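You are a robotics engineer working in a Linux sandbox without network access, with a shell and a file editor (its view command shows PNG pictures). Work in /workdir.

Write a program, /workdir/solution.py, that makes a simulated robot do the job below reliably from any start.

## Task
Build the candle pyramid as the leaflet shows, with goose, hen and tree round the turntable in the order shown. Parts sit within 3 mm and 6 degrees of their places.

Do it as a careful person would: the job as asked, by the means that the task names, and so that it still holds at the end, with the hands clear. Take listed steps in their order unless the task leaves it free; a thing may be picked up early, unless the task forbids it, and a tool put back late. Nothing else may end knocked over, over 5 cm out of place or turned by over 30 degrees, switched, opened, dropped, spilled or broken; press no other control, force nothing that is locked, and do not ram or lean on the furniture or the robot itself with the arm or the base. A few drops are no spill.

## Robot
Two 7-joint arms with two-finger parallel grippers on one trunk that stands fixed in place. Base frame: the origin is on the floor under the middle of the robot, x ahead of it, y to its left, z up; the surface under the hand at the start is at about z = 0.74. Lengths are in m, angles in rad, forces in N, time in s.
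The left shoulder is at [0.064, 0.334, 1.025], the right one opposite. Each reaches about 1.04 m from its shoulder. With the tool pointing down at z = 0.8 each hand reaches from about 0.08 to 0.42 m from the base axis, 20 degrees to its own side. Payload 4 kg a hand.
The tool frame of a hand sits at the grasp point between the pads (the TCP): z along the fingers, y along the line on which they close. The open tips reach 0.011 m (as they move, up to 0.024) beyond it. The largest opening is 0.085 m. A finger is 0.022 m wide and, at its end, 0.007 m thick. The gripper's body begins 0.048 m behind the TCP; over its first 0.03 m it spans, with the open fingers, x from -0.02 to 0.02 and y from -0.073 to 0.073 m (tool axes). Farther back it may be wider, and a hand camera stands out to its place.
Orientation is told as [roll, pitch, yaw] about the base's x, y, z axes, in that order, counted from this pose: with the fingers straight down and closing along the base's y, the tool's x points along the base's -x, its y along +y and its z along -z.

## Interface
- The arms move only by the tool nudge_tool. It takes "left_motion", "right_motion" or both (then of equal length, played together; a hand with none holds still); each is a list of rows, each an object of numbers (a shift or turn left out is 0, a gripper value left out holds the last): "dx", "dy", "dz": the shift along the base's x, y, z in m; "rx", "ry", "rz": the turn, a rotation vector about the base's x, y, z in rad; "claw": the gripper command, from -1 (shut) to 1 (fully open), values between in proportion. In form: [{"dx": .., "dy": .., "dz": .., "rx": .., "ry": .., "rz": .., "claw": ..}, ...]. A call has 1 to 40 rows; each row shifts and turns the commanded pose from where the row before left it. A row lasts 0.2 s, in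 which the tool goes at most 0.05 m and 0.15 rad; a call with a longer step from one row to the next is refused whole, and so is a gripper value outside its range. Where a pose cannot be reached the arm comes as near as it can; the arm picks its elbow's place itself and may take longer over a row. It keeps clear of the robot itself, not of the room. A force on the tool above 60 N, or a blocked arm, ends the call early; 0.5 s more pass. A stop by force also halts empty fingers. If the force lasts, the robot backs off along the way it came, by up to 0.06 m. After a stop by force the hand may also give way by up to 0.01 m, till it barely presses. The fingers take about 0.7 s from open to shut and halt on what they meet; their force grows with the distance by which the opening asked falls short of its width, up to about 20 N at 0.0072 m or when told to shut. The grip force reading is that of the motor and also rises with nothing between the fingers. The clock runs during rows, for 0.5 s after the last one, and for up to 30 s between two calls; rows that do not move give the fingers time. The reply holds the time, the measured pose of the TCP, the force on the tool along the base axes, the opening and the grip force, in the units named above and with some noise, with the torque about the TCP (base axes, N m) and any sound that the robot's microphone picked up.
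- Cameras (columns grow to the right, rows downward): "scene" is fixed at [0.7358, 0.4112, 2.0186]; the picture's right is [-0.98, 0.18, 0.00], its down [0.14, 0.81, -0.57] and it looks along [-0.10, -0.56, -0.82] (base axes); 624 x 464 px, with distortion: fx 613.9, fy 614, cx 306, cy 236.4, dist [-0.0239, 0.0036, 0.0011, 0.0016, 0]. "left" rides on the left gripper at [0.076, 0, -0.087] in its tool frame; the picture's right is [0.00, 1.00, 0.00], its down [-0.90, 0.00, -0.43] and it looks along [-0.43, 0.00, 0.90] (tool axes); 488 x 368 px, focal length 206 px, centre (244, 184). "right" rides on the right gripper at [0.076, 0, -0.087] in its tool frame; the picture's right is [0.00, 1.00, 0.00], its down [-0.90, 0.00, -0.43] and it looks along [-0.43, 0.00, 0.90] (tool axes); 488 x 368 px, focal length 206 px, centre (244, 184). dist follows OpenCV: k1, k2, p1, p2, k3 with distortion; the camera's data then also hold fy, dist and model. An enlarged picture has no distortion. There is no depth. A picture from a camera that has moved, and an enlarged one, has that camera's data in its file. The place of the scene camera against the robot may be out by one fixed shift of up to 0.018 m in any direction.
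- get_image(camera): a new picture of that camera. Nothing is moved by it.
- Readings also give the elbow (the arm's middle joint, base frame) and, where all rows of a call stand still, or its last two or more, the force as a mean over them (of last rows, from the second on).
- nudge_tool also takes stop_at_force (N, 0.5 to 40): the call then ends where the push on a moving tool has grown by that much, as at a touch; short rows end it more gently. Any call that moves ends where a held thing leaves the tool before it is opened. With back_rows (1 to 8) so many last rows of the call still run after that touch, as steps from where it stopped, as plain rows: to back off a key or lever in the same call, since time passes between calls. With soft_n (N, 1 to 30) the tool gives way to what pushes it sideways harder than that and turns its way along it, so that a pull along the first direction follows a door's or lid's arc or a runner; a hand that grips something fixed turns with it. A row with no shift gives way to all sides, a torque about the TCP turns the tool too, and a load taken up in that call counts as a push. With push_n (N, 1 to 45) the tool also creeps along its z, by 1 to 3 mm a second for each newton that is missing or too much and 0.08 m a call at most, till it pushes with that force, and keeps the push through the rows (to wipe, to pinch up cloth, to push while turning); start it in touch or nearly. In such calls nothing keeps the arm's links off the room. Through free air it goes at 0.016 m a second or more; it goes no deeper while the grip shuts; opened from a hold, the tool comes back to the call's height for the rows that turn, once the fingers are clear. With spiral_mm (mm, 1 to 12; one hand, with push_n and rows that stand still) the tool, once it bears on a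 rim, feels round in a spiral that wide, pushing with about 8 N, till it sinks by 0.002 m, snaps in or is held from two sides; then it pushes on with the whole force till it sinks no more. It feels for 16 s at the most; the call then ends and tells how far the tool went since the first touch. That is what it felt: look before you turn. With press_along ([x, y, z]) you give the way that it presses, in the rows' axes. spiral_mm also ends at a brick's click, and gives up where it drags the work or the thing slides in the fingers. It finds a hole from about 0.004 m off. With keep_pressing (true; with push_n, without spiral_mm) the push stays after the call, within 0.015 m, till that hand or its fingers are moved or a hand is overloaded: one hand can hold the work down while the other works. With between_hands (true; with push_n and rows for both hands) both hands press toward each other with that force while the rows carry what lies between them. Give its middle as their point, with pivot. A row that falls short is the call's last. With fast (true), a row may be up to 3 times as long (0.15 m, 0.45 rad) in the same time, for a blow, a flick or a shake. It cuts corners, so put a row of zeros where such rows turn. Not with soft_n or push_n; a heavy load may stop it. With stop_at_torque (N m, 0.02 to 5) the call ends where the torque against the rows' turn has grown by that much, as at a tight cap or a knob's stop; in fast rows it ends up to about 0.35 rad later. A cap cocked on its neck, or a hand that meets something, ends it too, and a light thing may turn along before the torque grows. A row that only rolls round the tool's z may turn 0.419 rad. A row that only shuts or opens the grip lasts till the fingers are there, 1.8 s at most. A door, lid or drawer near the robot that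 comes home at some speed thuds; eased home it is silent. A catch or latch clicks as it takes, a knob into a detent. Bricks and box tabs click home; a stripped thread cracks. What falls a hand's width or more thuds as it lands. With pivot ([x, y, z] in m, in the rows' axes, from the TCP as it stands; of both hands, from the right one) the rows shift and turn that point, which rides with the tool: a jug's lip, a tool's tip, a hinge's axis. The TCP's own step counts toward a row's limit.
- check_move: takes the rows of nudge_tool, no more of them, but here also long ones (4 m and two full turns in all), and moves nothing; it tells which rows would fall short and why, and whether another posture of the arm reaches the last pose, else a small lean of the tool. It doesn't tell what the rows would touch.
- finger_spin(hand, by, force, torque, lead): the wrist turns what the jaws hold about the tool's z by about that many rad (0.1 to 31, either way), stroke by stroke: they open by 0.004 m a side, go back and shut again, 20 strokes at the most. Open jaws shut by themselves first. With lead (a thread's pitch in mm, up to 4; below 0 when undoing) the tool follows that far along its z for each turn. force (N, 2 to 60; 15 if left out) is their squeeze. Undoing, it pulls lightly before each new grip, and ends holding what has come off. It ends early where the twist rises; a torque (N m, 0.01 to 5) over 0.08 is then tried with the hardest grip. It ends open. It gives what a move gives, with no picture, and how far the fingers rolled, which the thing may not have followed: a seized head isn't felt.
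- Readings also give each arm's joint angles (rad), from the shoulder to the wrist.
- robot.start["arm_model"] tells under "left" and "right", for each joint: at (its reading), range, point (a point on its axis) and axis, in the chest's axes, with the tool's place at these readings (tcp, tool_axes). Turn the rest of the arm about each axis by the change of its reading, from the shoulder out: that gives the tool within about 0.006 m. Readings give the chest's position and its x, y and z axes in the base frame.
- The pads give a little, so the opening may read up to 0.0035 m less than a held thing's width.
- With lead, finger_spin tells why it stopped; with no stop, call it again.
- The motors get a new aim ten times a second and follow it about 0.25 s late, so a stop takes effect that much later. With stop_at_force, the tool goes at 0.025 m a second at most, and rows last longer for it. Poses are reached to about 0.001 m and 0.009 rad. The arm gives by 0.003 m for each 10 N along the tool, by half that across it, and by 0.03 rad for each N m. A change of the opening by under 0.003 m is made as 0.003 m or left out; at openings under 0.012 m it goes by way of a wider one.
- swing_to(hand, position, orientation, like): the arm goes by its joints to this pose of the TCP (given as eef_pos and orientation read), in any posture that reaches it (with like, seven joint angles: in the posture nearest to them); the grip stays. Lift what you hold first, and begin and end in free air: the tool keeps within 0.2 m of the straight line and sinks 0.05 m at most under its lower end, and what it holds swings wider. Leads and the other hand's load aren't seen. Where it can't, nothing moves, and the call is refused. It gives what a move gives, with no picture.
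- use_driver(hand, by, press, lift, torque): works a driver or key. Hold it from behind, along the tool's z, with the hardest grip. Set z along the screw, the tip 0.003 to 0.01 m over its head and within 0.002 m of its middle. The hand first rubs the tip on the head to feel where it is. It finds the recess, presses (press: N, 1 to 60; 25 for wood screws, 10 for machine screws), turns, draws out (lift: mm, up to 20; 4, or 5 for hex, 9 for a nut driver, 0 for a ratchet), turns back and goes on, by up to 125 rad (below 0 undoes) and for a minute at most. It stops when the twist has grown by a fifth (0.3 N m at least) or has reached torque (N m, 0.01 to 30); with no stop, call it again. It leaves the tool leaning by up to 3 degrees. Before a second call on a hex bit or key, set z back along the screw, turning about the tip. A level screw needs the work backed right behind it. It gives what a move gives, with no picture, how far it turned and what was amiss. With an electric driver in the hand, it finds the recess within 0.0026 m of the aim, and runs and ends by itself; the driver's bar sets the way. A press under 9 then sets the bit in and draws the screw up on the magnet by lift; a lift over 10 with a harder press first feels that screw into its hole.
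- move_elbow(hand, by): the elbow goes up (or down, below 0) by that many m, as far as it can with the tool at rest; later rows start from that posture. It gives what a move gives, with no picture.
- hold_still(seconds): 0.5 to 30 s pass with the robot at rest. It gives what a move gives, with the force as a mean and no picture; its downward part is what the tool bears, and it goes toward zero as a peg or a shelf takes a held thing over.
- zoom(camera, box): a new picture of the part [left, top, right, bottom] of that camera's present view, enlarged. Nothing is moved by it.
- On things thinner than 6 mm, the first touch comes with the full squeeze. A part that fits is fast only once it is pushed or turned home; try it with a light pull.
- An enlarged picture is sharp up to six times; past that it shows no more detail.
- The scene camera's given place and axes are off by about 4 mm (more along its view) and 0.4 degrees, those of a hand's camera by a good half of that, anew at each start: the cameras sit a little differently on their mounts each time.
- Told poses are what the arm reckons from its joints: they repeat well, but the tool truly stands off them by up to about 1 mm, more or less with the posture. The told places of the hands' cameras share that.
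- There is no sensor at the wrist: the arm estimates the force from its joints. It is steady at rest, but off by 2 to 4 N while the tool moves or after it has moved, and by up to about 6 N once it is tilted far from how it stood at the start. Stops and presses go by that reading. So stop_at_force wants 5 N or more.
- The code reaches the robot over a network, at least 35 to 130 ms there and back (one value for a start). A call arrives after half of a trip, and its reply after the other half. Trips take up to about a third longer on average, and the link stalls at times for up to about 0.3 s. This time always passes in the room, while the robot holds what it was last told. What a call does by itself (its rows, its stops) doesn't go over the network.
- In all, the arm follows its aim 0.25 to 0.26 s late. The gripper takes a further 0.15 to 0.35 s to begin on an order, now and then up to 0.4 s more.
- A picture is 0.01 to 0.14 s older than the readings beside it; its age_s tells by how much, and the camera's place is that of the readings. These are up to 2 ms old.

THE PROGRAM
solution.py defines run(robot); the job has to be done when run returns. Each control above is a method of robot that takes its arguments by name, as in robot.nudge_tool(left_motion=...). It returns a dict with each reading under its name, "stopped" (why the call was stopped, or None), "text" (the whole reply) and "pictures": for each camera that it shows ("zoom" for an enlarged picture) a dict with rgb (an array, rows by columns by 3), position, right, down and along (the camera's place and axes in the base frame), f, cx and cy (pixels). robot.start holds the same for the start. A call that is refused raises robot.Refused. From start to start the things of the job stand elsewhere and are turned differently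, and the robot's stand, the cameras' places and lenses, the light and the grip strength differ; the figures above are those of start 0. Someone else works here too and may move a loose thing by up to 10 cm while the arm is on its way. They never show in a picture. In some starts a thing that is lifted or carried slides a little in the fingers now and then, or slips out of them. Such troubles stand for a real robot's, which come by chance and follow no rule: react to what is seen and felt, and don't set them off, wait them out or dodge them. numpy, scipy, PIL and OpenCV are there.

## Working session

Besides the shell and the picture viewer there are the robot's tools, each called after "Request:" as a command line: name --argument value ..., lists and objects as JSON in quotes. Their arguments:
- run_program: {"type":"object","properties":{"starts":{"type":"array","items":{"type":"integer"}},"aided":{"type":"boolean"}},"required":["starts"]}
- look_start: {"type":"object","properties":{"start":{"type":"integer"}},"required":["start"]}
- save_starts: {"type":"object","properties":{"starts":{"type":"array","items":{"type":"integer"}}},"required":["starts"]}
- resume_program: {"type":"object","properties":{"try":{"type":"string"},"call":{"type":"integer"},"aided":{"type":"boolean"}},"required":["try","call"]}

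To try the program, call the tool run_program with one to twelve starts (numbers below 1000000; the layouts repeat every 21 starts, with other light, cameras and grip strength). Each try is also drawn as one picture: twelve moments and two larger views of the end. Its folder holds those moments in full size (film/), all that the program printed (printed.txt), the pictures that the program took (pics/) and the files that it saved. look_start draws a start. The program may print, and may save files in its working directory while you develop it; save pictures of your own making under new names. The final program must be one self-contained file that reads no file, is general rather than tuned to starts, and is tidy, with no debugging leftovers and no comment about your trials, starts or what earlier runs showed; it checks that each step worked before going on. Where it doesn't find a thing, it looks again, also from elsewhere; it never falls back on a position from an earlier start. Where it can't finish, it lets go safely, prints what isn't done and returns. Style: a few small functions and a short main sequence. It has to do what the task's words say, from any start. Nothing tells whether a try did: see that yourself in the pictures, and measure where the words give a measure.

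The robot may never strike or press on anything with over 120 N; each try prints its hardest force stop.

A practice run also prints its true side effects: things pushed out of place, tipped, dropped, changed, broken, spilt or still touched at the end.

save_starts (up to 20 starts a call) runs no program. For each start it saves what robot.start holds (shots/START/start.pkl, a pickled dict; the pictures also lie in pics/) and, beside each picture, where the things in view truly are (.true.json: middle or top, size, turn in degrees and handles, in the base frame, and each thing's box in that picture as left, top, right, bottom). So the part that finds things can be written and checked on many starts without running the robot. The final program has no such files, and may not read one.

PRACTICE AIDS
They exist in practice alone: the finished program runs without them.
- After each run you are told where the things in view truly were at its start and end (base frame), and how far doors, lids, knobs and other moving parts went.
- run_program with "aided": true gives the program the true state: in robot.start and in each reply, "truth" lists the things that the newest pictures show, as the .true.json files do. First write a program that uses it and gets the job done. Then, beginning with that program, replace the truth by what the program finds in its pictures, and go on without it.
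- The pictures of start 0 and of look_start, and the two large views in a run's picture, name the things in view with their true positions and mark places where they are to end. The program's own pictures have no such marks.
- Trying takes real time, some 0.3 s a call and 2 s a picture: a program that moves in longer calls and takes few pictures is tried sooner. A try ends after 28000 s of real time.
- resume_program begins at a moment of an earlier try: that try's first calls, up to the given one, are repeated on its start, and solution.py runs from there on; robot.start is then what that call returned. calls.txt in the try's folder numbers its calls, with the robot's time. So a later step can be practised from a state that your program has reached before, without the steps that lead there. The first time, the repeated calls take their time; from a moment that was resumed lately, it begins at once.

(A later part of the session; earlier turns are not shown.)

```bash
cd /workdir && ls && wc -l src/*.py
```

```text
__pycache__
dev
kin_probe.py
notes.txt
pics
runs
shots
solution.py
src
start0
tmp
tools.py
   80 src/a_math.py
  129 src/b_solid.py
  118 src/c_shapes.py
  108 src/d_view.py
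   91 src/e_fit.py
  307 src/f_find.py
  156 src/g_arm.py
   91 src/h_path.py
  182 src/i_grasp.py
  182 src/j_rig.py
  277 src/k_task.py
  149 src/l_survey.py
 1870 total
```

```bash
cd /workdir && cat src/a_math.py src/b_solid.py src/c_shapes.py
```

```text
import functools
import itertools

import cv2
import numpy as np
from scipy.sparse.csgraph import dijkstra
from scipy.spatial import ConvexHull, cKDTree
from scipy.spatial.transform import Rotation

MM, DEG = 1e-3, np.pi / 180
X, Y, Z = np.eye(3)
CHANCE = np.random.default_rng(0)

TABLE = 0.74                                        # rough height of the table's top
PIXEL_ORIGIN = 0.5                                  # told centres count from the first pixel's corner
EDGE_FLOOR = 0.012                                  # weakest step of log colour that counts as an edge
SURE = 0.6                                          # share of a thing's edges that must be seen to believe in it
VIEW_SLIP = np.repeat([0.4 * MM, 0.03 * DEG], 3)    # how far a camera's pose may be out from view to view
TRAVEL_ROOM = 0.02                                  # room kept round the arm and its load on the way
GRIP_ROOM = 2.2 * MM                                # room kept round the fingers as they take or leave a part
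GRIP_PLAY = 10 * MM                                 # how much wider than a part the fingers come at it
STAND_OFF = 0.055                                   # how far back from a part the hand stops to look
HOVER = 0.022                                       # how far over its seat's mouth a part is first held
PASS_COST = 2.5                                     # what passing a part from hand to hand counts for in a plan
ARMS_ROOM = 0.05                                    # room that an idle arm leaves for the working one
HANDS_ROOM = 6 * MM                                 # room kept between the two hands


# ---------------------------------------------------------------- rigid motions

def norm(v):
    return np.linalg.norm(v, axis=-1)


def unit(v):
    return np.asarray(v, float) / np.maximum(norm(v), 1e-12)[..., None]


def pose(at=(0, 0, 0), turn=(0, 0, 0), axes=None):
    """4 x 4 poses from places and either rotation vectors or axes; takes stacks as well."""
    if axes is None:
        turn = np.array(turn, float)
        axes = Rotation.from_rotvec(turn.reshape(-1, 3)).as_matrix().reshape(turn.shape + (3,))
    T = np.zeros(np.broadcast_shapes(np.shape(at)[:-1], np.shape(axes)[:-2]) + (4, 4))
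    T[..., :3, :3], T[..., :3, 3], T[..., 3, 3] = axes, at, 1
    return T


def yawed(angle):
    return pose(turn=np.multiply.outer(angle, Z))


def inv(T):
    back = np.swapaxes(T[..., :3, :3], -1, -2)
    return pose(-(back @ T[..., :3, 3:])[..., 0], axes=back)


def apply(T, points):
    return points @ np.swapaxes(T[..., :3, :3], -1, -2) + T[..., None, :3, 3]


def gap(A, B):
    """Shift and rotation vector, in base axes, that take pose A to pose B."""
    R = B[..., :3, :3] @ np.swapaxes(A[..., :3, :3], -1, -2)
    turn = Rotation.from_matrix(R.reshape(-1, 3, 3)).as_rotvec().reshape(R.shape[:-1])
    return np.concatenate([B[..., :3, 3] - A[..., :3, 3], turn], -1)


def moved(T, step):
    """Pose T after a shift and a turn about its own origin, both in base axes."""
    return pose(T[..., :3, 3] + step[..., :3], axes=pose(turn=step[..., 3:])[..., :3, :3] @ T[..., :3, :3])


def polar(radius, degrees, z=0):
    a = np.asarray(degrees) * DEG
    return np.stack(np.broadcast_arrays(radius * np.cos(a), radius * np.sin(a), z), -1)


def grid(*axes):
    return np.stack(np.meshgrid(*axes, indexing="ij"), -1).reshape(-1, len(axes)).astype(float)


# ---------------------------------------------------------------- solids (drawn in mm, kept in m)

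WOOD, RED, GREEN, YELLOW, WHITE, BARE, OTHER = range(7)


class Solid:
    """A convex piece with its faces, points along its edges and points on its skin."""

    def __init__(self, corners, colour=WOOD, spacing=2.5):
        hull = ConvexHull(np.asarray(corners, float) * MM)
        points, normals = hull.points, hull.equations[:, :3]
        self.colour, self.corners = colour, points[hull.vertices]
        self.planes = np.unique(hull.equations.round(7), axis=0)
        self.middle = (points.min(0) + points.max(0)) / 2
        self.radius = norm(points - self.middle).max()
        a, k = np.nonzero(hull.neighbors > np.arange(len(normals))[:, None])
        b = hull.neighbors[a, k]
        bend = (normals[a] * normals[b]).sum(1)
        a, b, k, bend = (v[bend < 0.99999] for v in (a, b, k, bend))
        ends = [points[hull.simplices[a, (k + j) % 3]] for j in (1, 2)]
        self.edges = edge_points(*ends, normals[a], normals[b], bend < np.cos(35 * DEG))
        self.skin = skin_points(points[hull.simplices], normals, spacing * MM)


def edge_points(start, end, left, right, sharp):
    """Rows of place, direction, both face normals, sharpness and length, about every 2 mm."""
    count = np.ceil(norm(end - start) / (2 * MM)).astype(int)
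    i = np.repeat(np.arange(len(count)), count)
    along = (np.arange(len(i)) - (np.cumsum(count) - count)[i] + 0.5) / count[i]
    run = (end - start)[i]
    return np.c_[start[i] + run * along[:, None], unit(run), left[i], right[i], sharp[i], norm(run) / count[i]]


def skin_points(triangles, normals, spacing):
    """Rows of place and normal, spread evenly over the triangles."""
    rng = np.random.default_rng(0)
    area = norm(np.cross(triangles[:, 1] - triangles[:, 0], triangles[:, 2] - triangles[:, 0])) / 2
    i = rng.choice(len(area), int(8 * area.sum() / spacing ** 2) + 8, p=area / area.sum())
    points = (rng.dirichlet([1, 1, 1], len(i))[..., None] * triangles[i]).sum(1)
    keep = np.unique(np.round(points / spacing), axis=0, return_index=True)[1]
    return np.c_[points, normals[i]][keep]


def lathe(profile, colour=WOOD, at=(0, 0, 0), sides=24, spacing=2.5):
    """Convex pieces of a turned shape; the profile lists (radius, height) from the bottom up."""
    pieces, run = [], list(profile[:2])
    for point in list(profile[2:]) + [None]:
        (r0, z0), (r1, z1) = run[-2:]
        if point is None or (r1 - r0) * (point[1] - z1) < (z1 - z0) * (point[0] - r1) - 1e-9:
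            if run[-1][1] > run[0][1]:
                rings = [polar(r, np.arange(sides) * 360 / sides, z) for r, z in run]
                pieces.append(Solid(np.vstack(rings) + at, colour, spacing))
            run = run[-1:]
        run.append(point)
    return pieces


def block(xs, ys, zs, colour=WOOD, bevel=0.0, place=np.eye(4), spacing=2.5):
    """A box between these bounds, its edges rounded by bevel."""
    low, high = np.array([xs, ys, zs], float).T
    signs = grid(*[(-1, 1)] * 3)
    rounding = unit(np.r_[np.eye(3), list(itertools.permutations([0, 1, 3 ** 0.5]))]) * bevel
    corners = (low + high) / 2 + signs[:, None] * ((high - low) / 2 - bevel + rounding)
    return [Solid(apply(place, corners.reshape(-1, 3)), colour, spacing)]


def egg(middle, radii, colour, pitch=0):
    ball = np.vstack([polar(np.cos(a), np.arange(0, 360, 22.5), np.sin(a)) for a in np.arange(-90, 91, 22.5) * DEG])
    return [Solid(apply(pose(middle, Y * pitch * DEG), ball * radii), colour)]


def taper(start, end, radii, colour):
    way = unit(np.subtract(end, start))
    across = np.array([Y, np.cross(way, Y), way])
    rings = [polar(r, np.arange(0, 360, 30)) @ across + at for r, at in zip(radii, (start, end))]
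    return [Solid(np.vstack(rings), colour)]


def rim(corners, facing=1):
    """The edge of a hole in a face that looks up (or down)."""
    start = np.asarray(corners, float) * MM
    normals = np.tile(facing * Z, (len(start), 1))
    return edge_points(start, np.roll(start, 1, 0), normals, normals, np.ones(len(start)))


def round_rim(radius, z, at=(0, 0, 0), facing=1):
    return rim(polar(radius, np.arange(0, 360, 15), z) + at, facing)


class Shape:
    """Convex solids and hole rims that make one rigid thing."""

    def __init__(self, solids, rims=()):
        self.solids = solids
        self.corners, self.rims = np.vstack([s.corners for s in solids]), np.vstack([np.empty((0, 14)), *rims])
        self.hull = self.corners[ConvexHull(self.corners).vertices]
        self.middle = (self.corners.min(0) + self.corners.max(0)) / 2
        self.radius = norm(self.corners - self.middle).max()
        edges = np.vstack([s.edges for s in solids] + [self.rims])
        self.edges = edges[~self.contains(edges[:, :3])]
        skin = np.vstack([np.c_[s.skin, np.tile([s.colour, k], (len(s.skin), 1))] for k, s in enumerate(solids)])
        if rims:
            near = self.rims[cKDTree(self.rims[:, :3]).query(skin[:, :3])[1]]
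            inward = skin[:, :3] - near[:, :3]
            skin[(abs(inward[:, 2]) < 0.1 * MM) & (np.cross(inward, near[:, 3:6])[:, 2] > 0), 6] = OTHER
        self.skin = skin[~self.contains(skin[:, :3] + 0.2 * MM * skin[:, 3:6])]

    def contains(self, points):
        inside = np.zeros(len(points), bool)
        for s in self.solids:
            near = np.nonzero(norm(points - s.middle) < s.radius)[0]
            inside[near] |= (points[near] @ s.planes[:, :3].T + s.planes[:, 3]).max(1) < -0.05 * MM
        return inside

    def hides(self, points, eye):
        """Which points, given like the eye in the shape's own frame, lie behind it."""
        hidden = np.zeros(len(points), bool)
        reach, rays = norm(points - eye), unit(points - eye)
        for s in self.solids:
            nearest = eye + rays * np.clip(rays @ (s.middle - eye), 0, reach)[:, None]
            i = np.nonzero((norm(nearest - s.middle) < s.radius) & ~hidden)[0]
            if len(i):
                slope = rays[i] @ s.planes[:, :3].T + 1e-12
                cut = -(s.planes[:, :3] @ eye + s.planes[:, 3] + 0.1 * MM) / slope
                enter = np.where(slope < 0, cut, 0).max(1)
                hidden[i] = np.maximum(enter, 0) < np.minimum(np.where(slope > 0, cut, 9).min(1), reach[i])
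        return hidden


# ---------------------------------------------------------------- the kit (z up, origin under the middle)

THIRDS = (90, 210, 330)
SIXTHS = range(0, 360, 60)
SOCKET_CIRCLE, CUP_CIRCLE, RING_CIRCLE, HOLE_CIRCLE = 74, 94, 34, 21
BLADE_ROLL = 32


def rounded(radius, top, bevel):
    a = np.arange(0, 91, 30) * DEG
    return list(zip(radius - bevel + bevel * np.cos(a), top - bevel + bevel * np.sin(a)))


def square_rim(half, z, at):
    return np.array([[-half, -half, z], [half, -half, z], [half, half, z], [-half, half, z]]) + at


def base_shape():
    solids = lathe([(118, 0), (118, 8.5)], sides=64, spacing=4)
    solids += lathe([(116.7, 12.8), (116.7, 18.3)], RED, sides=64, spacing=4)
    solids += lathe([(114, 17.3)] + rounded(114, 30, 2), sides=64, spacing=4) + lathe([(13, 30), (13, 46)], OTHER)
    rims = [round_rim(5.8, 46)]
    for a in THIRDS:
        socket, cup = polar(SOCKET_CIRCLE, a), polar(CUP_CIRCLE, a + 180)
        solids += lathe([(12, 30), (12, 43.8)], RED, socket)
        solids += lathe([(17, 30), (17, 31), (10.7, 31), (10.7, 48)], OTHER, cup)
        rims += [round_rim(6.7, 43.8, socket), round_rim(8.4, 48, cup)]
    return Shape(solids, rims)


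def turntable_shape():
    solids = lathe([(2.7, 0), (4, 1.3), (4, 16)]) + lathe([(52, 16), (52, 22)], sides=48)
    solids += lathe([(4, 22), (4, 162.7), (2.7, 164)])
    rings = polar(RING_CIRCLE, THIRDS)
    for ring in rings:
        solids += lathe([(14.7, 22), (14.7, 26)], RED, ring)
    return Shape(solids, [round_rim(11.6, 26, ring) for ring in rings])


def column_shape():
    return Shape(lathe([(3.7, 0), (5, 1.4), (5, 12), (9.5, 12), (9.5, 17), (6.3, 22), (8.2, 27.5), (6.1, 36), (7.2, 50),
                        (7.7, 64), (7.4, 80), (6.4, 96), (8.2, 102), (6.3, 107), (9.5, 112), (9.5, 117.5), (5, 117.5),
                        (5, 129.6), (3.7, 131)]))


def yoke_shape():
    solids, holes = lathe([(16.2, 0), (16.2, 12)], RED), [(6.8, (0, 0, 0))]
    for a in THIRDS:
        solids += lathe([(14.9, 0), (14.9, 12)], RED, polar(SOCKET_CIRCLE, a))
        solids += block((0, SOCKET_CIRCLE), (-9, 9), (-0.1, 12.1), RED, 1.5, yawed(a * DEG))
        holes.append((7.1, polar(SOCKET_CIRCLE, a)))
    return Shape(solids, [round_rim(r, z, at, way) for r, at in holes for z, way in ((12, 1), (0, -1))])


def hub_shape():
    solids = lathe([(12, 0), (12, 6)]) + lathe([(31, 6)] + rounded(31, 28.1, 1), sides=48)
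    solids += lathe([(7.9, 28.1), (7, 32.1), (7.9, 37), (7.9, 47.1), (2, 54)], RED)
    return Shape(solids, [rim(apply(yawed(k * DEG), square_rim(4.2, 28.1, X * HOLE_CIRCLE))) for k in SIXTHS])


def vane_shape():
    outline = [(27.9, 7.9), (93, 22.8), (98.5, 20.9), (102.8, 12.4), (106, 3)]
    blade = np.array([(x, k * y, j * 1.27) for x, y in outline for k in (1, -1) for j in (1, -1)])
    return Shape(block((-4.3, 37.7), (-5.1, 5.1), (0, 10.5), bevel=1, spacing=1.5)
                 + block((-3.9, 3.9), (-3.9, 3.9), (-19, 1), bevel=0.5, spacing=1.5)
                 + [Solid(apply(pose(5 * Z, X * BLADE_ROLL * DEG), blade), spacing=2)])


def foot(stem, top):
    return lathe([(11, 0.6), (11, 5.9)], GREEN) + lathe([(stem, 5.9), (stem, top)], OTHER)


def bird_shape(colour, girth, head, tail, tail_colour):
    solids = foot(2.4, 14) + egg((-1, 0, 21), (14.1,) + girth, colour) + egg((9.4, 0, head), (4.2,) * 3, colour)
    solids += taper((6.9, 0, 25.4), (9.4, 0, head), (4.3, 2.6), colour)
    solids += taper((-10, 0, 23.2), (-15.8, 0, tail), (6.2, 0.8), tail_colour)
    solids += taper((12.4, 0, head), (16.5, 0, head - 0.6), (2, 0.7), OTHER)
    return Shape(solids)


def stand_shape():
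    solids = block((-55, 55), (-80, 80), (0, 13.7), bevel=2, spacing=4)
    for at in grid((-30, 30), (-55, 0, 55), [0]):
        solids += lathe([(12, 13.7), (12, 27)], at=at)
    return Shape(solids)


def rack_shape():
    solids = block((-20, 60), (-160, 160), (0, 11.7), bevel=2, spacing=4)
    solids += block((31.5, 38.5), (-160, 160), (11.7, 33), bevel=1, spacing=3)
    pitches = np.arange(-2.5, 3) * 55
    for y in pitches:
        solids += block((-8.4, 8.4), (y - 8.4, y + 8.4), (11.7, 31.8), bevel=0.5)
    return Shape(solids, [rim(square_rim(4.2, 31.8, y * Y)) for y in pitches])


def tripod_shape():
    solids = []
    for a in THIRDS:
        solids += lathe([(12, 0), (12, 14)], at=polar(SOCKET_CIRCLE, a))
        solids += block((0, SOCKET_CIRCLE), (-6, 6), (0, 4), place=yawed(a * DEG))
    return Shape(solids)


SHAPES = {
    "base": base_shape(), "turntable": turntable_shape(), "column": column_shape(), "yoke": yoke_shape(),
    "hub": hub_shape(), "vane": vane_shape(), "stand": stand_shape(), "rack": rack_shape(), "tripod": tripod_shape(),
    "candle": Shape(lathe([(6, 0), (7, 1), (7, 71), (3.4, 75)], YELLOW)),
    "goose": bird_shape(WHITE, (9.9, 8.2), 46, 27.7, WHITE),
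    "hen": bird_shape(RED, (8.4, 8.7), 33.8, 29.5, OTHER),
    "tree": Shape(foot(2.7, 25) + egg((0, 0, 37), (13.4, 13.4, 13.6), GREEN)),
    "block": Shape(block((-40, 40), (-40, 40), (0, 16), bevel=2, spacing=4) + lathe([(16, 16), (16, 32)]),
                   [round_rim(5, 32)]),
    "leaflet": Shape([Solid([(x, y, z) for x, z in ((0, 0), (-3, 5), (150, 264), (155, 262), (195, 0))
                             for y in (-210, 210)], WHITE, 8)]),
}
```

```bash
cd /workdir && cat src/d_view.py src/e_fit.py
```

```text
# ---------------------------------------------------------------- pictures

class Camera:
    """A camera with the correction to its told pose, as far as that is known."""

    def __init__(self, name, shift, turn):
        self.name, self.fix = name, np.eye(4)
        self.spread = np.repeat([shift, turn], 3)


class View:
    """One picture, with its camera's pose and the robot's own parts that stand in it."""

    def __init__(self, picture, camera, body=None, enlarged=False):
        self.rgb, self.camera, self.body, self.enlarged = picture["rgb"], camera, body, enlarged
        axes = np.array([picture[k] for k in ("right", "down", "along")]).T
        self.told = pose(picture["position"], axes=Rotation.from_matrix(axes).as_matrix())
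        self.f, self.centre = picture["f"], np.array([picture["cx"], picture["cy"]]) - PIXEL_ORIGIN
        self.size = np.array(self.rgb.shape[1::-1])
        self.slip, self.cache = np.eye(4), {}

    @property
    def T(self):
        return self.slip @ self.told @ self.camera.fix

    def project(self, points):
        T = self.T
        local = (points - T[:3, 3]) @ T[:3, :3]
        depth = np.maximum(local[..., 2], 1e-3)
        return local[..., :2] / depth[..., None] * self.f + self.centre, depth

    def shows(self, pixels, border=2):
        return ((pixels > border) & (pixels < self.size - 1 - border)).all(-1)

    def smooth(self, sigma):
        """Log colour, blurred by about sigma pixels."""
        level = max(0, round(2 * np.log2(sigma / 0.8)))
        if level not in self.cache:
            image = cv2.GaussianBlur(self.rgb.astype(np.float32), (0, 0), 0.8 * 2 ** (level / 2))
            self.cache[level] = np.log(image + 90)
        return self.cache[level]


def sample(image, pixels):
    flat = np.asarray(pixels, np.float32).reshape(-1, 2)
    padded = np.zeros(((len(flat) + 511) // 512 * 512, 2), np.float32)
    padded[:len(flat)] = flat
    values = cv2.remap(image, padded.reshape(-1, 512, 2), None, cv2.INTER_LINEAR, borderMode=cv2.BORDER_REPLICATE)
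    return values.reshape((-1,) + image.shape[2:])[:len(flat)].reshape(pixels.shape[:-1] + image.shape[2:])


def in_sight(eye, points, things, body):
    """Which points can be seen from the eye, past these things and the robot's hands and links."""
    hands, middles, radii = body
    reach, rays = norm(points - eye), unit(points - eye)
    shapes = [(t.shape, t.T) for t in things] + hands
    bounds = np.array([np.r_[T[:3, :3] @ shape.middle + T[:3, 3], shape.radius] for shape, T in shapes])
    middles, radii = np.vstack([bounds[:, :3], middles]) - eye, np.r_[bounds[:, 3], radii]
    along = np.clip(rays @ middles.T, 0, reach[:, None])
    crossed = (middles ** 2).sum(1) - 2 * along * (rays @ middles.T) + along ** 2 < radii ** 2
    outside = norm(middles) > radii + 0.01
    seen = ~(crossed & outside)[:, len(shapes):].any(1)
    for (shape, T), near in zip(shapes, crossed.T):
        if (near := near & seen).any():
            back = inv(T)
            seen[near] = ~shape.hides(apply(back, points[near]), apply(back, eye[None])[0])
    return seen


def contour(thing, view, others=(), count=300):
    """Visible points and directions of a thing's outline and sharp edges, in its own frame."""
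    edges = thing.shape.edges
    to_eye = unit(apply(inv(thing.T), view.T[None, :3, 3]) - edges[:, :3])
    left, right = (edges[:, 6:9] * to_eye).sum(1), (edges[:, 9:12] * to_eye).sum(1)
    edges = edges[((left > 0) != (right > 0)) | ((edges[:, 12] > 0) & (np.maximum(left, right) > 0.1))]
    edges = edges[view.shows(view.project(apply(thing.T, edges[:, :3]))[0], 3)]
    if len(edges):
        length = np.cumsum(edges[:, 13])
        edges = edges[np.unique(np.searchsorted(length, np.linspace(0, length[-1], 2 * count, endpoint=False)))]
        edges = edges[in_sight(view.T[:3, 3], apply(thing.T, edges[:, :3]), dict.fromkeys([thing, *others]), view.body)]
    return edges[:, :6]


def edge_normals(view, points, directions):
    """Pixels of edge points, the edges' normals in the picture and the pixels' change per metre."""
    pixels, depth = view.project(points)
    run = unit(view.project(points + MM * directions)[0] - pixels)
    normals = np.stack([-run[..., 1], run[..., 0]], -1)
    lean = -(normals * (pixels - view.centre)).sum(-1, keepdims=True)
    return pixels, normals, np.concatenate([normals * view.f, lean], -1) / depth[..., None] @ view.T[:3, :3].T


def find_edges(view, pixels, normals, reach):
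    """Offsets and strengths of the three best colour edges within reach pixels along each normal."""
    step = max(0.7, reach / 12)
    offsets = np.arange(-14, 15) * step
    run = normals[:, ::-1] * [1, -1]
    line = pixels[:, None] + offsets[:, None] * normals[:, None]
    profile = sum(sample(view.smooth(step), line + k * step * run[:, None]) for k in (-3, -1.5, 0, 1.5, 3)) / 5
    change = profile[:, 2:] - profile[:, :-2]
    slope = np.hypot(change.mean(2), 2 * change.std(2))
    before, here, after = slope[:, :-2], slope[:, 1:-1], slope[:, 2:]
    peaks = np.where((here >= before) & (here > after) & (here > EDGE_FLOOR), here, 0)
    where = offsets[2:-2] + step * (before - after) / (2 * np.minimum(before - 2 * here + after, -1e-9))
    best = np.argsort(-peaks / (1 + (offsets[2:-2] / reach) ** 2), 1)[:, :3]
    return np.take_along_axis(where, best, 1), np.take_along_axis(peaks, best, 1)


# ---------------------------------------------------------------- fitting shapes to pictures

class Thing:
    """A thing in the room and what is believed of its pose."""

    def __init__(self, kind, T):
        self.kind, self.shape, self.T = kind, SHAPES[kind], np.array(T)
        self.seat, self.match, self.score = None, 0.0, 0.0


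def twist_rows(points, pull, origin):
    return np.c_[pull, np.cross(points - origin, pull)]


def fit(things, views, spreads, others=(), reach=4 * MM, calibrate=False):
    """Move the things till their edges lie on the pictures' edges, and return the poses' standard errors.

    A spread tells how far a pose may be out (three shifts, three turns, base axes). Where several
    views are given each may slip a little, and with calibrate their cameras are corrected too.
    """
    cameras = list(dict.fromkeys(v.camera for v in views)) if calibrate else []
    slipping = views if len(views) > 1 else []
    items = list(things) + cameras + slipping
    column = {id(item): slice(6 * k, 6 * k + 6) for k, item in enumerate(items)}
    prior = np.concatenate(list(spreads) + [c.spread for c in cameras] + [VIEW_SLIP] * len(slipping)) ** -2.0
    total, information = np.zeros(len(prior)), np.diag(prior)
    for view in views:
        view.slip = np.eye(4)
    for stage in np.geomspace(reach, 0.7 * MM, 2 + max(1, int(2 * np.log2(reach / MM)))):
        rows, offsets, strengths, scales = [], [], [], []
        for thing, view in itertools.product(things, views):
            edges = contour(thing, view, list(things) + list(others), 150 if stage > 1.5 * MM else 300)
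            if len(edges) < 5:
                continue
            points = apply(thing.T, edges[:, :3])
            pixels, normals, pull = edge_normals(view, points, edges[:, 3:] @ thing.T[:3, :3].T)
            span = max(3.0, stage * np.median(norm(pull)))
            J, eye = np.zeros((len(points), len(prior))), view.T
            J[:, column[id(thing)]] = twist_rows(points, pull, thing.T[:3, 3])
            if slipping:
                J[:, column[id(view)]] = -twist_rows(points, pull, eye[:3, 3])
            if calibrate:
                J[:, column[id(view.camera)]] = -twist_rows(points, pull, eye[:3, 3]) @ np.kron(np.eye(2), eye[:3, :3])
            offset, strength = find_edges(view, pixels, normals, span)
            rows.append(J), offsets.append(offset), strengths.append(strength), scales.append(np.full(len(J), span))
        if not rows:
            break
        J, offsets, strengths, scales = map(np.concatenate, (rows, offsets, strengths, scales))
        step, information = robust_step(J, offsets, strengths, scales, prior, total)
        total += step
        for thing in things:
            thing.T = moved(thing.T, step[column[id(thing)]])
        for view in slipping:
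            view.slip = moved(view.T, step[column[id(view)]]) @ inv(view.T) @ view.slip
        for camera in cameras:
            camera.fix = camera.fix @ moved(np.eye(4), step[column[id(camera)]])
    for thing in things:
        thing.match = match(thing, views, list(things) + list(others))[0]
    for view in views:
        view.slip = np.eye(4)
    return np.sqrt(np.diag(np.linalg.inv(information)))[:6 * len(things)].reshape(-1, 6)


def robust_step(J, offsets, strengths, scales, prior, total):
    """Least squares in which each point follows its likeliest edge and strays count for little."""
    step = np.zeros(len(prior))
    trust = strengths / (strengths + 3 * EDGE_FLOOR)
    for width in (0.6, 0.5, 0.4, 0.3, 0.25, 0.2):
        errors = (offsets - (J @ step)[:, None]) / (width * scales[:, None])
        weights = trust / (1 + errors ** 2) ** 2
        pick = np.arange(len(J)), weights.argmax(1)
        weight = weights[pick] / (2 * width * scales) ** 2
        information = (J.T * weight) @ J + np.diag(prior)
        step = np.linalg.solve(information, J.T @ (weight * offsets[pick]) - prior * total)
    return step, information


def match(thing, views, others=(), slack=0.35 * MM):
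    """The shares of a thing's visible edges that the pictures bear out and belie; both are low if few are seen."""
    hits = [np.zeros(0, bool)]
    for view in views:
        edges = contour(thing, view, others)
        if len(edges):
            pixels, normals, pull = edge_normals(view, apply(thing.T, edges[:, :3]), edges[:, 3:] @ thing.T[:3, :3].T)
            span = max(1.0, slack * np.median(norm(pull)))
            offsets, strengths = find_edges(view, pixels, normals, 3 * span)
            hits.append(((abs(offsets) < span) & (strengths > 1.5 * EDGE_FLOOR)).any(1))
    hits = np.concatenate(hits)
    return hits.sum() / (len(hits) + 12), (~hits).sum() / (len(hits) + 12)
```

```bash
cd /workdir && cat src/f_find.py
```

```text
# ---------------------------------------------------------------- finding things

# Which way is up, in a part's own frame, when it lies at rest. Whatever is not listed stands flat.
BIRD_RESTS = (Z, Z, Y, -Y, (1, 0, 0.15), (-0.6, 0, -0.1))
RESTS = {"turntable": (Z, (0.31, 0, 0.95), (0.95, 0, -0.33)), "yoke": (Z,), "column": (X, Z), "candle": (X, Z),
         "hub": (Z, Z, X, (0.67, 0, -0.74)), "tree": (Z, X), "goose": BIRD_RESTS, "hen": BIRD_RESTS,
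         "vane": ((0, -0.91, 0.42), (0.14, -0.99, 0.06), (-0.19, -0.6, 0.78), (-0.08, 0.53, -0.85), (0, 0.9, -0.3),
                  (0.25, -0.4, 0.88))}
TELLING = {"turntable": RED, "yoke": RED, "hub": RED, "hen": RED, "goose": GREEN, "tree": GREEN, "candle": YELLOW}
# A point (mm) and an axis about which half a turn leaves a thing looking much the same.
LOOKALIKES = {"rack": (20 * X, Z), "goose": (Z, Z), "hen": (Z, Z), "vane": (5 * Z, X), "column": (65 * Z, X),
              "candle": (37 * Z, X)}
WAYS = polar(np.sqrt(1 - np.linspace(-1, 1, 150) ** 2), 137.5 * np.arange(150), np.linspace(-1, 1, 150))
FLAT = np.array([5 * MM, 5 * MM, 0.3 * MM, 0.1 * DEG, 0.1 * DEG, 8 * DEG])
FREE = np.repeat([5 * MM, 8 * DEG], 3)


def colour_maps(rgb):
    """How much each pixel looks like wood, red, green, yellow, white and the bare table (0 to 1)."""
    level = np.log(cv2.GaussianBlur(rgb.astype(np.float32), (0, 0), 0.9) + 8)
    u, v, light = level[..., 0] - level[..., 1], level[..., 1] - level[..., 2], level[..., 1]
    soft = lambda *margins: np.clip(0.5 + np.min(margins, 0) / 0.08, 0, 1)
    glaring = soft(2 * (light - 5.52), v + 0.05, 3 * (0.015 - u))
    return np.stack([np.maximum(soft(v - 1.3 * u - 0.025, v - 0.14, u + 0.1, light - 3.6), 0.8 * glaring),
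                     soft((u - v - 0.24) / 2),
                     soft(-u - 0.16, v - 0.08),
                     soft(v - 0.55 - 0.4 * u, v - 1.3 * u - 0.2, u + 0.1, (light - 4.3) / 3),
                     soft(0.12 - abs(u), 0.27 - abs(v), v - 1.3 * u + 0.04, (light - 4.45) / 3),
                     soft(1.3 * u + 0.03 - v, v - 0.3 * u + 0.04, light - 3.3)], -1)


def shadow(view, shapes, balls=(), margin=1):
    """The pixels that these shapes (each with its pose) and balls cover."""
    mask = np.zeros(view.rgb.shape[:2], np.uint8)
    for shape, T in shapes:
        pixel, depth = view.project(apply(T, shape.middle[None])[0])
        for solid in shape.solids if depth < 2 * shape.radius or view.shows(pixel, -2 * shape.radius * view.f / depth) else ():
            pixels, depth = view.project(apply(T, solid.corners))
            if depth.min() > 0.008:
                cv2.fillConvexPoly(mask, cv2.convexHull(np.round(pixels).astype(np.int32)), 1)
    for middle, radius in balls:
        pixel, depth = view.project(middle)
        if depth > radius + 0.02:
            cv2.circle(mask, np.round(pixel).astype(int).tolist(), int(1.1 * radius * view.f / depth), 1, -1)
    return cv2.dilate(mask, np.ones((2 * margin + 1,) * 2, np.uint8)) > 0


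def votes_of(view, things, table):
    """Each pixel's vote on each colour: 100 for, -100 against, -1 on or behind what is known, 0 if it cannot tell."""
    if "votes" not in view.cache:
        maps, (hands, *balls) = colour_maps(view.rgb), view.body
        doubt = 0.6 * maps[..., :BARE].max(-1, keepdims=True) * (1 - maps)
        votes = np.round(50 * (2 * maps - 1 + doubt)).astype(np.int8) * 2 | 1
        votes[shadow(view, hands, zip(*balls), 4)] = 0
        view.cache["votes"] = votes
    votes = view.cache["votes"].copy()
    votes[shadow(view, [(t.shape, t.T) for t in things]) & (votes[..., 0] != 0)] = -1
    votes[(votes > 0) & table.missed(view)[..., None]] = -1
    return np.pad(votes, ((1, 1), (1, 1), (0, 0)))


@functools.cache
def probes_of(kind, count=120):
    """Points on a kind's skin and in the air round it: places, colours and their weights as seen from each of WAYS."""
    shape = SHAPES[kind]
    skin = shape.skin[(shape.skin[:, 6] != OTHER) & (shape.skin[:, 5] > -0.9) | (kind == "vane")]
    chance = np.bincount(skin[:, 7].astype(int))[skin[:, 7].astype(int)] ** -0.3
    inner = skin[CHANCE.choice(len(skin), count, p=chance / chance.sum())]
    offset = 2.5 * MM + 0.04 * shape.radius
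    air = CHANCE.choice(skin, 8000)[:, :3] + 2 * offset * unit(CHANCE.normal(size=(8000, 3)))
    far, nearest = cKDTree(shape.skin[:, :3]).query(air)
    outer, out = shape.skin[nearest], unit(air - shape.skin[nearest, :3])
    outer[:, :3] += offset * out
    outer = outer[(far > offset) & ~shape.contains(air) & (outer[:, 6] != OTHER) & (out[:, 2] > -0.9)][:count]
    seen = [np.maximum(inner[:, 3:6] @ way, 0) * ~shape.hides(inner[:, :3] + 0.3 * MM * inner[:, 3:6], way) for way in WAYS]
    beside = [~shape.hides(outer[:, :3] + unit(outer[:, :3] - way), way) for way in WAYS]
    return [(p[:, :3], p[:, 6].astype(np.int32), np.float32(w)) for p, w in ((inner, seen), (outer, beside))]


class Table:
    """The table's top: its height and, once it has been seen, its outline."""

    def __init__(self):
        self.height, self.sides = TABLE, np.array([[0, 0, -9.0]])

    def margin(self, points):
        """How far points lie inside the outline."""
        return -(points[..., :2] @ self.sides[:, :2].T + self.sides[:, 2]).max(-1)

    def missed(self, view):
        """The pixels that look past the table's edge."""
        pixels = grid(*[np.linspace(0, size - 1, 60) for size in view.size[::-1]])[:, ::-1]
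        rays = np.c_[(pixels - view.centre) / view.f, np.ones(len(pixels))] @ view.T[:3, :3].T
        ground = view.T[:3, 3] + rays * (view.T[2, 3] - self.height) / np.maximum(-rays[:, 2:], 1e-3)
        return cv2.resize(self.margin(ground).reshape(60, 60), view.size.tolist()) < 0

    def cells(self, centre, radius, step, heights):
        span = np.arange(-radius, radius, step)
        cells = grid(span, span, heights) + [*centre[:2], self.height]
        return cells[(norm(cells[:, :2] - centre[:2]) < radius) & (self.margin(cells) > -0.01)]

    def trace(self, evidence, centre):
        """Take as the outline the rectangle round this place that holds most bare top and least else."""
        span, centre, best = np.arange(-90, 91), np.r_[centre[:2], self.height], -np.inf
        cells = grid(span, span, [0])
        bare = np.float32(evidence.at(centre + 0.01 * cells, BARE) - 0.22).reshape(181, 181)
        for turn in yawed(np.arange(0, 180, 2) * DEG):
            worth, ends = sample(bare, apply(turn, cells)[:, 1::-1] + 90).reshape(181, 181), [[60, 120]]
            for _ in range(4):
                worth = worth.T
                sums = np.cumsum(worth[:, slice(*ends[-1])].sum(1))
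                ends.append([sums[:80].argmin(), 100 + sums[100:].argmax()])
            if (total := np.diff(sums[ends[-1]])[0]) > best:
                best, corners = total, apply(turn, grid(span[ends[-1]], span[ends[-2]], [0]))
        self.sides = ConvexHull((centre + 0.01 * corners)[:, :2]).equations


class Evidence:
    """What some pictures tell by their colours, apart from the things that are known already."""

    def __init__(self, views, things, table):
        self.views, self.things, self.table = views, things, table
        self.votes = [votes_of(view, things, table) for view in views]
        self.ground = np.full((800, 800), table.height)
        for thing in things:
            if thing.kind in ("base", "stand", "rack"):
                points = apply(thing.T, thing.shape.skin[:, :3])
                np.maximum.at(self.ground, self.under(points), points[:, 2] - MM)

    @staticmethod
    def under(points):
        cells = (points[..., :2] / (4 * MM) + 400).astype(int).clip(0, 799)
        return cells[..., 0], cells[..., 1]

    def lift(self, kind, poses):
        """How far a kind in each of these poses hovers over the table and the holders."""
        hull = SHAPES[kind].hull
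        points = apply(poses, np.vstack([hull[::len(hull) // 40 + 1], probes_of(kind)[0][0][:30]]))
        return (points[..., 2] - self.ground[self.under(points)]).min(1)

    def read(self, k, poses, points, colours):
        """The votes of one view on points, with their colours, that ride with each of these poses."""
        view, votes = self.views[k], self.votes[k]
        lens = np.array([[view.f, 0, view.centre[0] + 1.5], [0, view.f, view.centre[1] + 1.5], [0, 0, 1]])
        rows = (lens @ inv(view.T)[:3] @ poses).astype(np.float32).transpose(1, 0, 2)
        x, y, depth = rows @ np.c_[points, np.ones(len(points))].T.astype(np.float32)
        scale = 1 / np.maximum(depth, np.float32(MM))
        x, y = ((v * scale).clip(0, size + 1).astype(np.int32) for v, size in zip((x, y), view.size.tolist()))
        return votes.ravel().take((y * votes.shape[1] + x) * votes.shape[2] + colours) * np.float32(0.01)

    def at(self, points, colour, least=-1):
        """The pictures' mean vote on a colour at these points; weak where few of them can tell."""
        votes = np.vstack([self.read(k, np.eye(4)[None], points, colour) for k in range(len(self.views))])
        return np.maximum(votes, least).sum(0) / ((votes != 0).sum(0) + 0.3 * len(self.views) ** 0.5)

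    def score(self, kind, poses, count=None):
        """How well each pose of a kind fills out a patch of its colours, with none to spare (1 at best)."""
        sums = np.zeros((2, 2, len(poses)))
        middles = poses[:, :3, :3] @ SHAPES[kind].middle + poses[:, :3, 3]
        for k, view in enumerate(self.views):
            i = np.nonzero(view.shows(view.project(middles)[0], -20))[0]
            ways = (np.einsum("ij,ijk->ik", view.T[:3, 3] - middles[i], poses[i, :3, :3]) @ WAYS.T).argmax(1)
            for outer, (points, colours, weights) in enumerate(probes_of(kind) if len(i) else ()):
                votes = self.read(k, poses[i], points[:count], colours[:count])
                weights = weights[ways, :count] * (votes != 0)
                sums[outer][:, i] += (weights * (np.maximum(votes, 0) if outer else votes)).mean(1), weights.mean(1)
        inside, outside = sums[:, 0] / (sums[:, 1] + [[0.06 * len(self.views) ** 0.5], [0.01]])
        return inside - 0.7 * outside


def guesses(kind, evidence, centre, radius, count=20000):
    """Random poses at rest or leaning, each with a point of its most telling colour where that colour is seen."""
    skin, colour, loose = SHAPES[kind].skin, TELLING.get(kind, WOOD), kind in RESTS
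    step = max(4 * MM, radius / 110)
    cells = evidence.table.cells(centre, radius, step, np.arange(0.005, 0.055, 0.012))
    chance = evidence.at(cells, colour, 0) ** 4 + 1e-12
    cells = cells[CHANCE.choice(len(cells), count, p=chance / chance.sum())]
    ups = CHANCE.choice(unit(RESTS.get(kind, [Z])), count)
    ups = unit(ups + loose * CHANCE.normal(size=ups.shape) * CHANCE.choice([0.02, 0.1, 0.25], (count, 1)))
    poses = yawed(CHANCE.uniform(0, 2 * np.pi, count)) @ pose(turn=unit(np.cross(ups, Z)) * np.arccos(ups[:, 2:]))
    marks = CHANCE.choice(skin[skin[:, 6] == colour, :3], count)
    poses = pose(cells + CHANCE.uniform(-step, step, cells.shape) / 2) @ poses @ pose(-marks)
    lift = evidence.lift(kind, poses)
    poses[:, 2, 3] -= np.where(CHANCE.random(count) < 0.3, np.minimum(lift, 0), lift)
    poses[:, 2, 3] = poses[:, 2, 3] if loose else evidence.table.height
    return poses


def distinct(kind, poses, scores, count, apart):
    """The best poses that lie at least so far apart."""
    marks, kept = apply(poses, probes_of(kind)[0][0][:25]), []
    for i in np.argsort(-scores)[:40 * count]:
        if len(kept) < count and all(norm(marks[i][:, None] - marks[k]).min(1).mean() > apart for k in kept):
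            kept.append(i)
    return poses[kept]


def climb(kind, evidence, poses):
    """Let each pose climb to the best score near it by random steps; returns poses and scores."""
    middle, every, loose = SHAPES[kind].skin[:, :3].mean(0), np.arange(len(poses)), kind in RESTS
    freedom = np.repeat([1, 1 / SHAPES[kind].radius], 3) * (1 if loose else np.array([1, 1, 0, 0, 0, 1]))
    for size in np.geomspace(8 * MM, 1 * MM, 11):
        steps = CHANCE.normal(size=(len(poses), 30, 6)) * size * freedom * (CHANCE.random((len(poses), 30, 6)) < 0.6)
        steps[:, 0] = 0
        tries = moved((poses @ pose(middle))[:, None], steps) @ pose(-middle)
        tries[:, -6:] = poses[:, None] @ yawed(CHANCE.uniform(0, 2 * np.pi, (len(poses), 6)))
        tries = tries.reshape(-1, 4, 4)
        lift = evidence.lift(kind, tries) * loose
        tries[:, 2, 3] -= np.minimum(lift, 0)
        scores = (evidence.score(kind, tries) - 2 * np.clip(lift, 0, 0.03)).reshape(len(poses), -1)
        poses = tries.reshape(len(poses), -1, 4, 4)[every, scores.argmax(1)]
    return poses, scores.max(1)


def edge_votes(view, poses, edges, blur=1.1):
    """How much of a change of colour lies along these edges of a thing in each of its poses."""
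    pixels, normals, _ = edge_normals(view, apply(poses, edges[:, :3]), edges[:, 3:6] @ poses[:, :3, :3].transpose(0, 2, 1))
    sides = [sample(view.smooth(blur), pixels + 1.3 * k * blur * normals) for k in (1, -1)]
    change = norm(sides[0] - sides[1])
    return (change / (change + 0.1) * view.shows(pixels)).sum(1)


def shake(thing, views, others, spread):
    """Try random steps of about this spread, then smaller ones, for the pose whose edges lie best on the pictures'."""
    middle = pose(thing.shape.skin[:, :3].mean(0))
    for size in (1, 0.7, 0.5, 0.3):
        outlines = [(view, contour(thing, view, others, 35)) for view in views]
        for _ in range(4):
            steps = CHANCE.normal(size=(100, 6)) * size * spread * (CHANCE.random((100, 6)) < 0.6)
            poses = np.vstack([[thing.T], moved(thing.T @ middle, steps) @ inv(middle)])
            votes = sum(edge_votes(view, poses, edges, max(1, 2 * MM * size * view.f / view.project(thing.T[:3, 3])[1]))
                        for view, edges in outlines if len(edges))
            thing.T = poses[np.argmax(votes)]


def best_spin(thing, views):
    """Turn a round thing about its z till the rims of its holes lie on edges in the pictures."""
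    poses = thing.T @ yawed(np.arange(-60, 60, 2) * DEG)
    above = [view for view in views if (view.T[:3, 3] - thing.T[:3, 3]) @ thing.T[:3, 2] > 0]
    if above:
        thing.T = poses[sum(edge_votes(view, poses, thing.shape.rims) for view in above).argmax()]


def views_of(thing, views, count=5):
    """The views that show a thing best, no two of them from the same place."""
    points, chosen = apply(thing.T, probes_of(thing.kind)[0][0][:30]), {}
    for view in views:
        pixels, depth = view.project(points)
        shown = points[view.shows(pixels)]
        if len(shown) > 10:
            worth = in_sight(view.T[:3, 3], shown, [], view.body).sum() * min(view.f / depth.mean(), 1500) ** 0.5
            place = tuple(view.told[:3, 3].round(2))
            chosen[place] = max(chosen.get(place, (0, None)), (worth, view), key=lambda c: c[0])
    return [view for worth, view in sorted(chosen.values(), key=lambda c: -c[0])[:count] if worth]


def judge(kind, poses, evidence):
    """Fit a thing to the edges from each of these poses; returns the one that the pictures bear out best."""
    best, spread = None, FREE if kind in RESTS else FLAT
    for T in poses:
        thing = Thing(kind, T)
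        views = views_of(thing, evidence.views)
        shake(thing, views, evidence.things, spread * np.repeat([0.8, min(1.5, 0.05 / thing.shape.radius)], 3))
        fit([thing], views, [spread], evidence.things, 3 * MM)
        if kind in ("base", "turntable", "hub"):
            best_spin(thing, views)
            fit([thing], views, [spread], evidence.things, 3 * MM)
        thing.score = thing.match + 0.5 * evidence.score(kind, thing.T[None])[0]
        if not best or thing.score > best.score:
            best = thing
        if best.match > 0.85:
            break
    return best


def find(kind, evidence, centre, radius):
    """The likeliest thing of a kind within radius of a place, apart from the known things."""
    poses = guesses(kind, evidence, centre, radius)
    poses = poses[np.argsort(-evidence.score(kind, poses, 40))[:2000]]
    poses, scores = climb(kind, evidence, distinct(kind, poses, evidence.score(kind, poses), 24, 3 * MM))
    good = scores > scores.max() - 0.15
    thing = judge(kind, distinct(kind, poses[good], scores[good], 6, 2 * MM), evidence)
    if kind in LOOKALIKES:
        middle, axis = LOOKALIKES[kind]
        flipped = judge(kind, [thing.T @ pose(middle * MM, np.pi * axis) @ pose(-middle * MM)], evidence)
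        thing = max(thing, flipped, key=lambda t: t.score)
    return thing


def find_leaflet(evidence, centre):
    """The leaflet, by its foot: a white strip that faces the robot with bare table before and beside it."""
    span, step, centre = np.arange(-70, 71), 0.008, np.r_[centre[:2], evidence.table.height]
    white = (evidence.at(grid(span, span, [0]) * step + centre, WHITE)
             - evidence.at(grid(span, span, [0]) * step + centre, BARE)).reshape(len(span), -1)
    strip = grid((0.008, 0.03), np.linspace(-0.2, 0.2, 11), [0])
    bare = np.vstack([strip * [-1, 1, 1], grid((0.005, 0.02, 0.035), (-0.225, -0.245, 0.225, 0.245), [0])])
    places, best = grid(span[30:-30], span[30:-30], [0]), (-np.inf, None)
    for turn in yawed(np.arctan2(centre[1], centre[0]) + np.arange(-75, 76, 2) * DEG):
        cells = [np.round(places[:, None] + apply(turn, p) / step).astype(int).clip(-70, 70) + 70 for p in (strip, bare)]
        inside, outside = (white[c[..., 0], c[..., 1]].mean(1) for c in cells)
        k = (inside - outside).argmax()
        best = max(best, (inside[k] - outside[k], pose(places[k] * step + centre) @ turn), key=lambda b: b[0])
    leaflet = Thing("leaflet", best[1])
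    fit([leaflet], evidence.views, [FLAT * [1, 1, 1, 1, 1, 0.2]], evidence.things, 10 * MM)
    return leaflet
```

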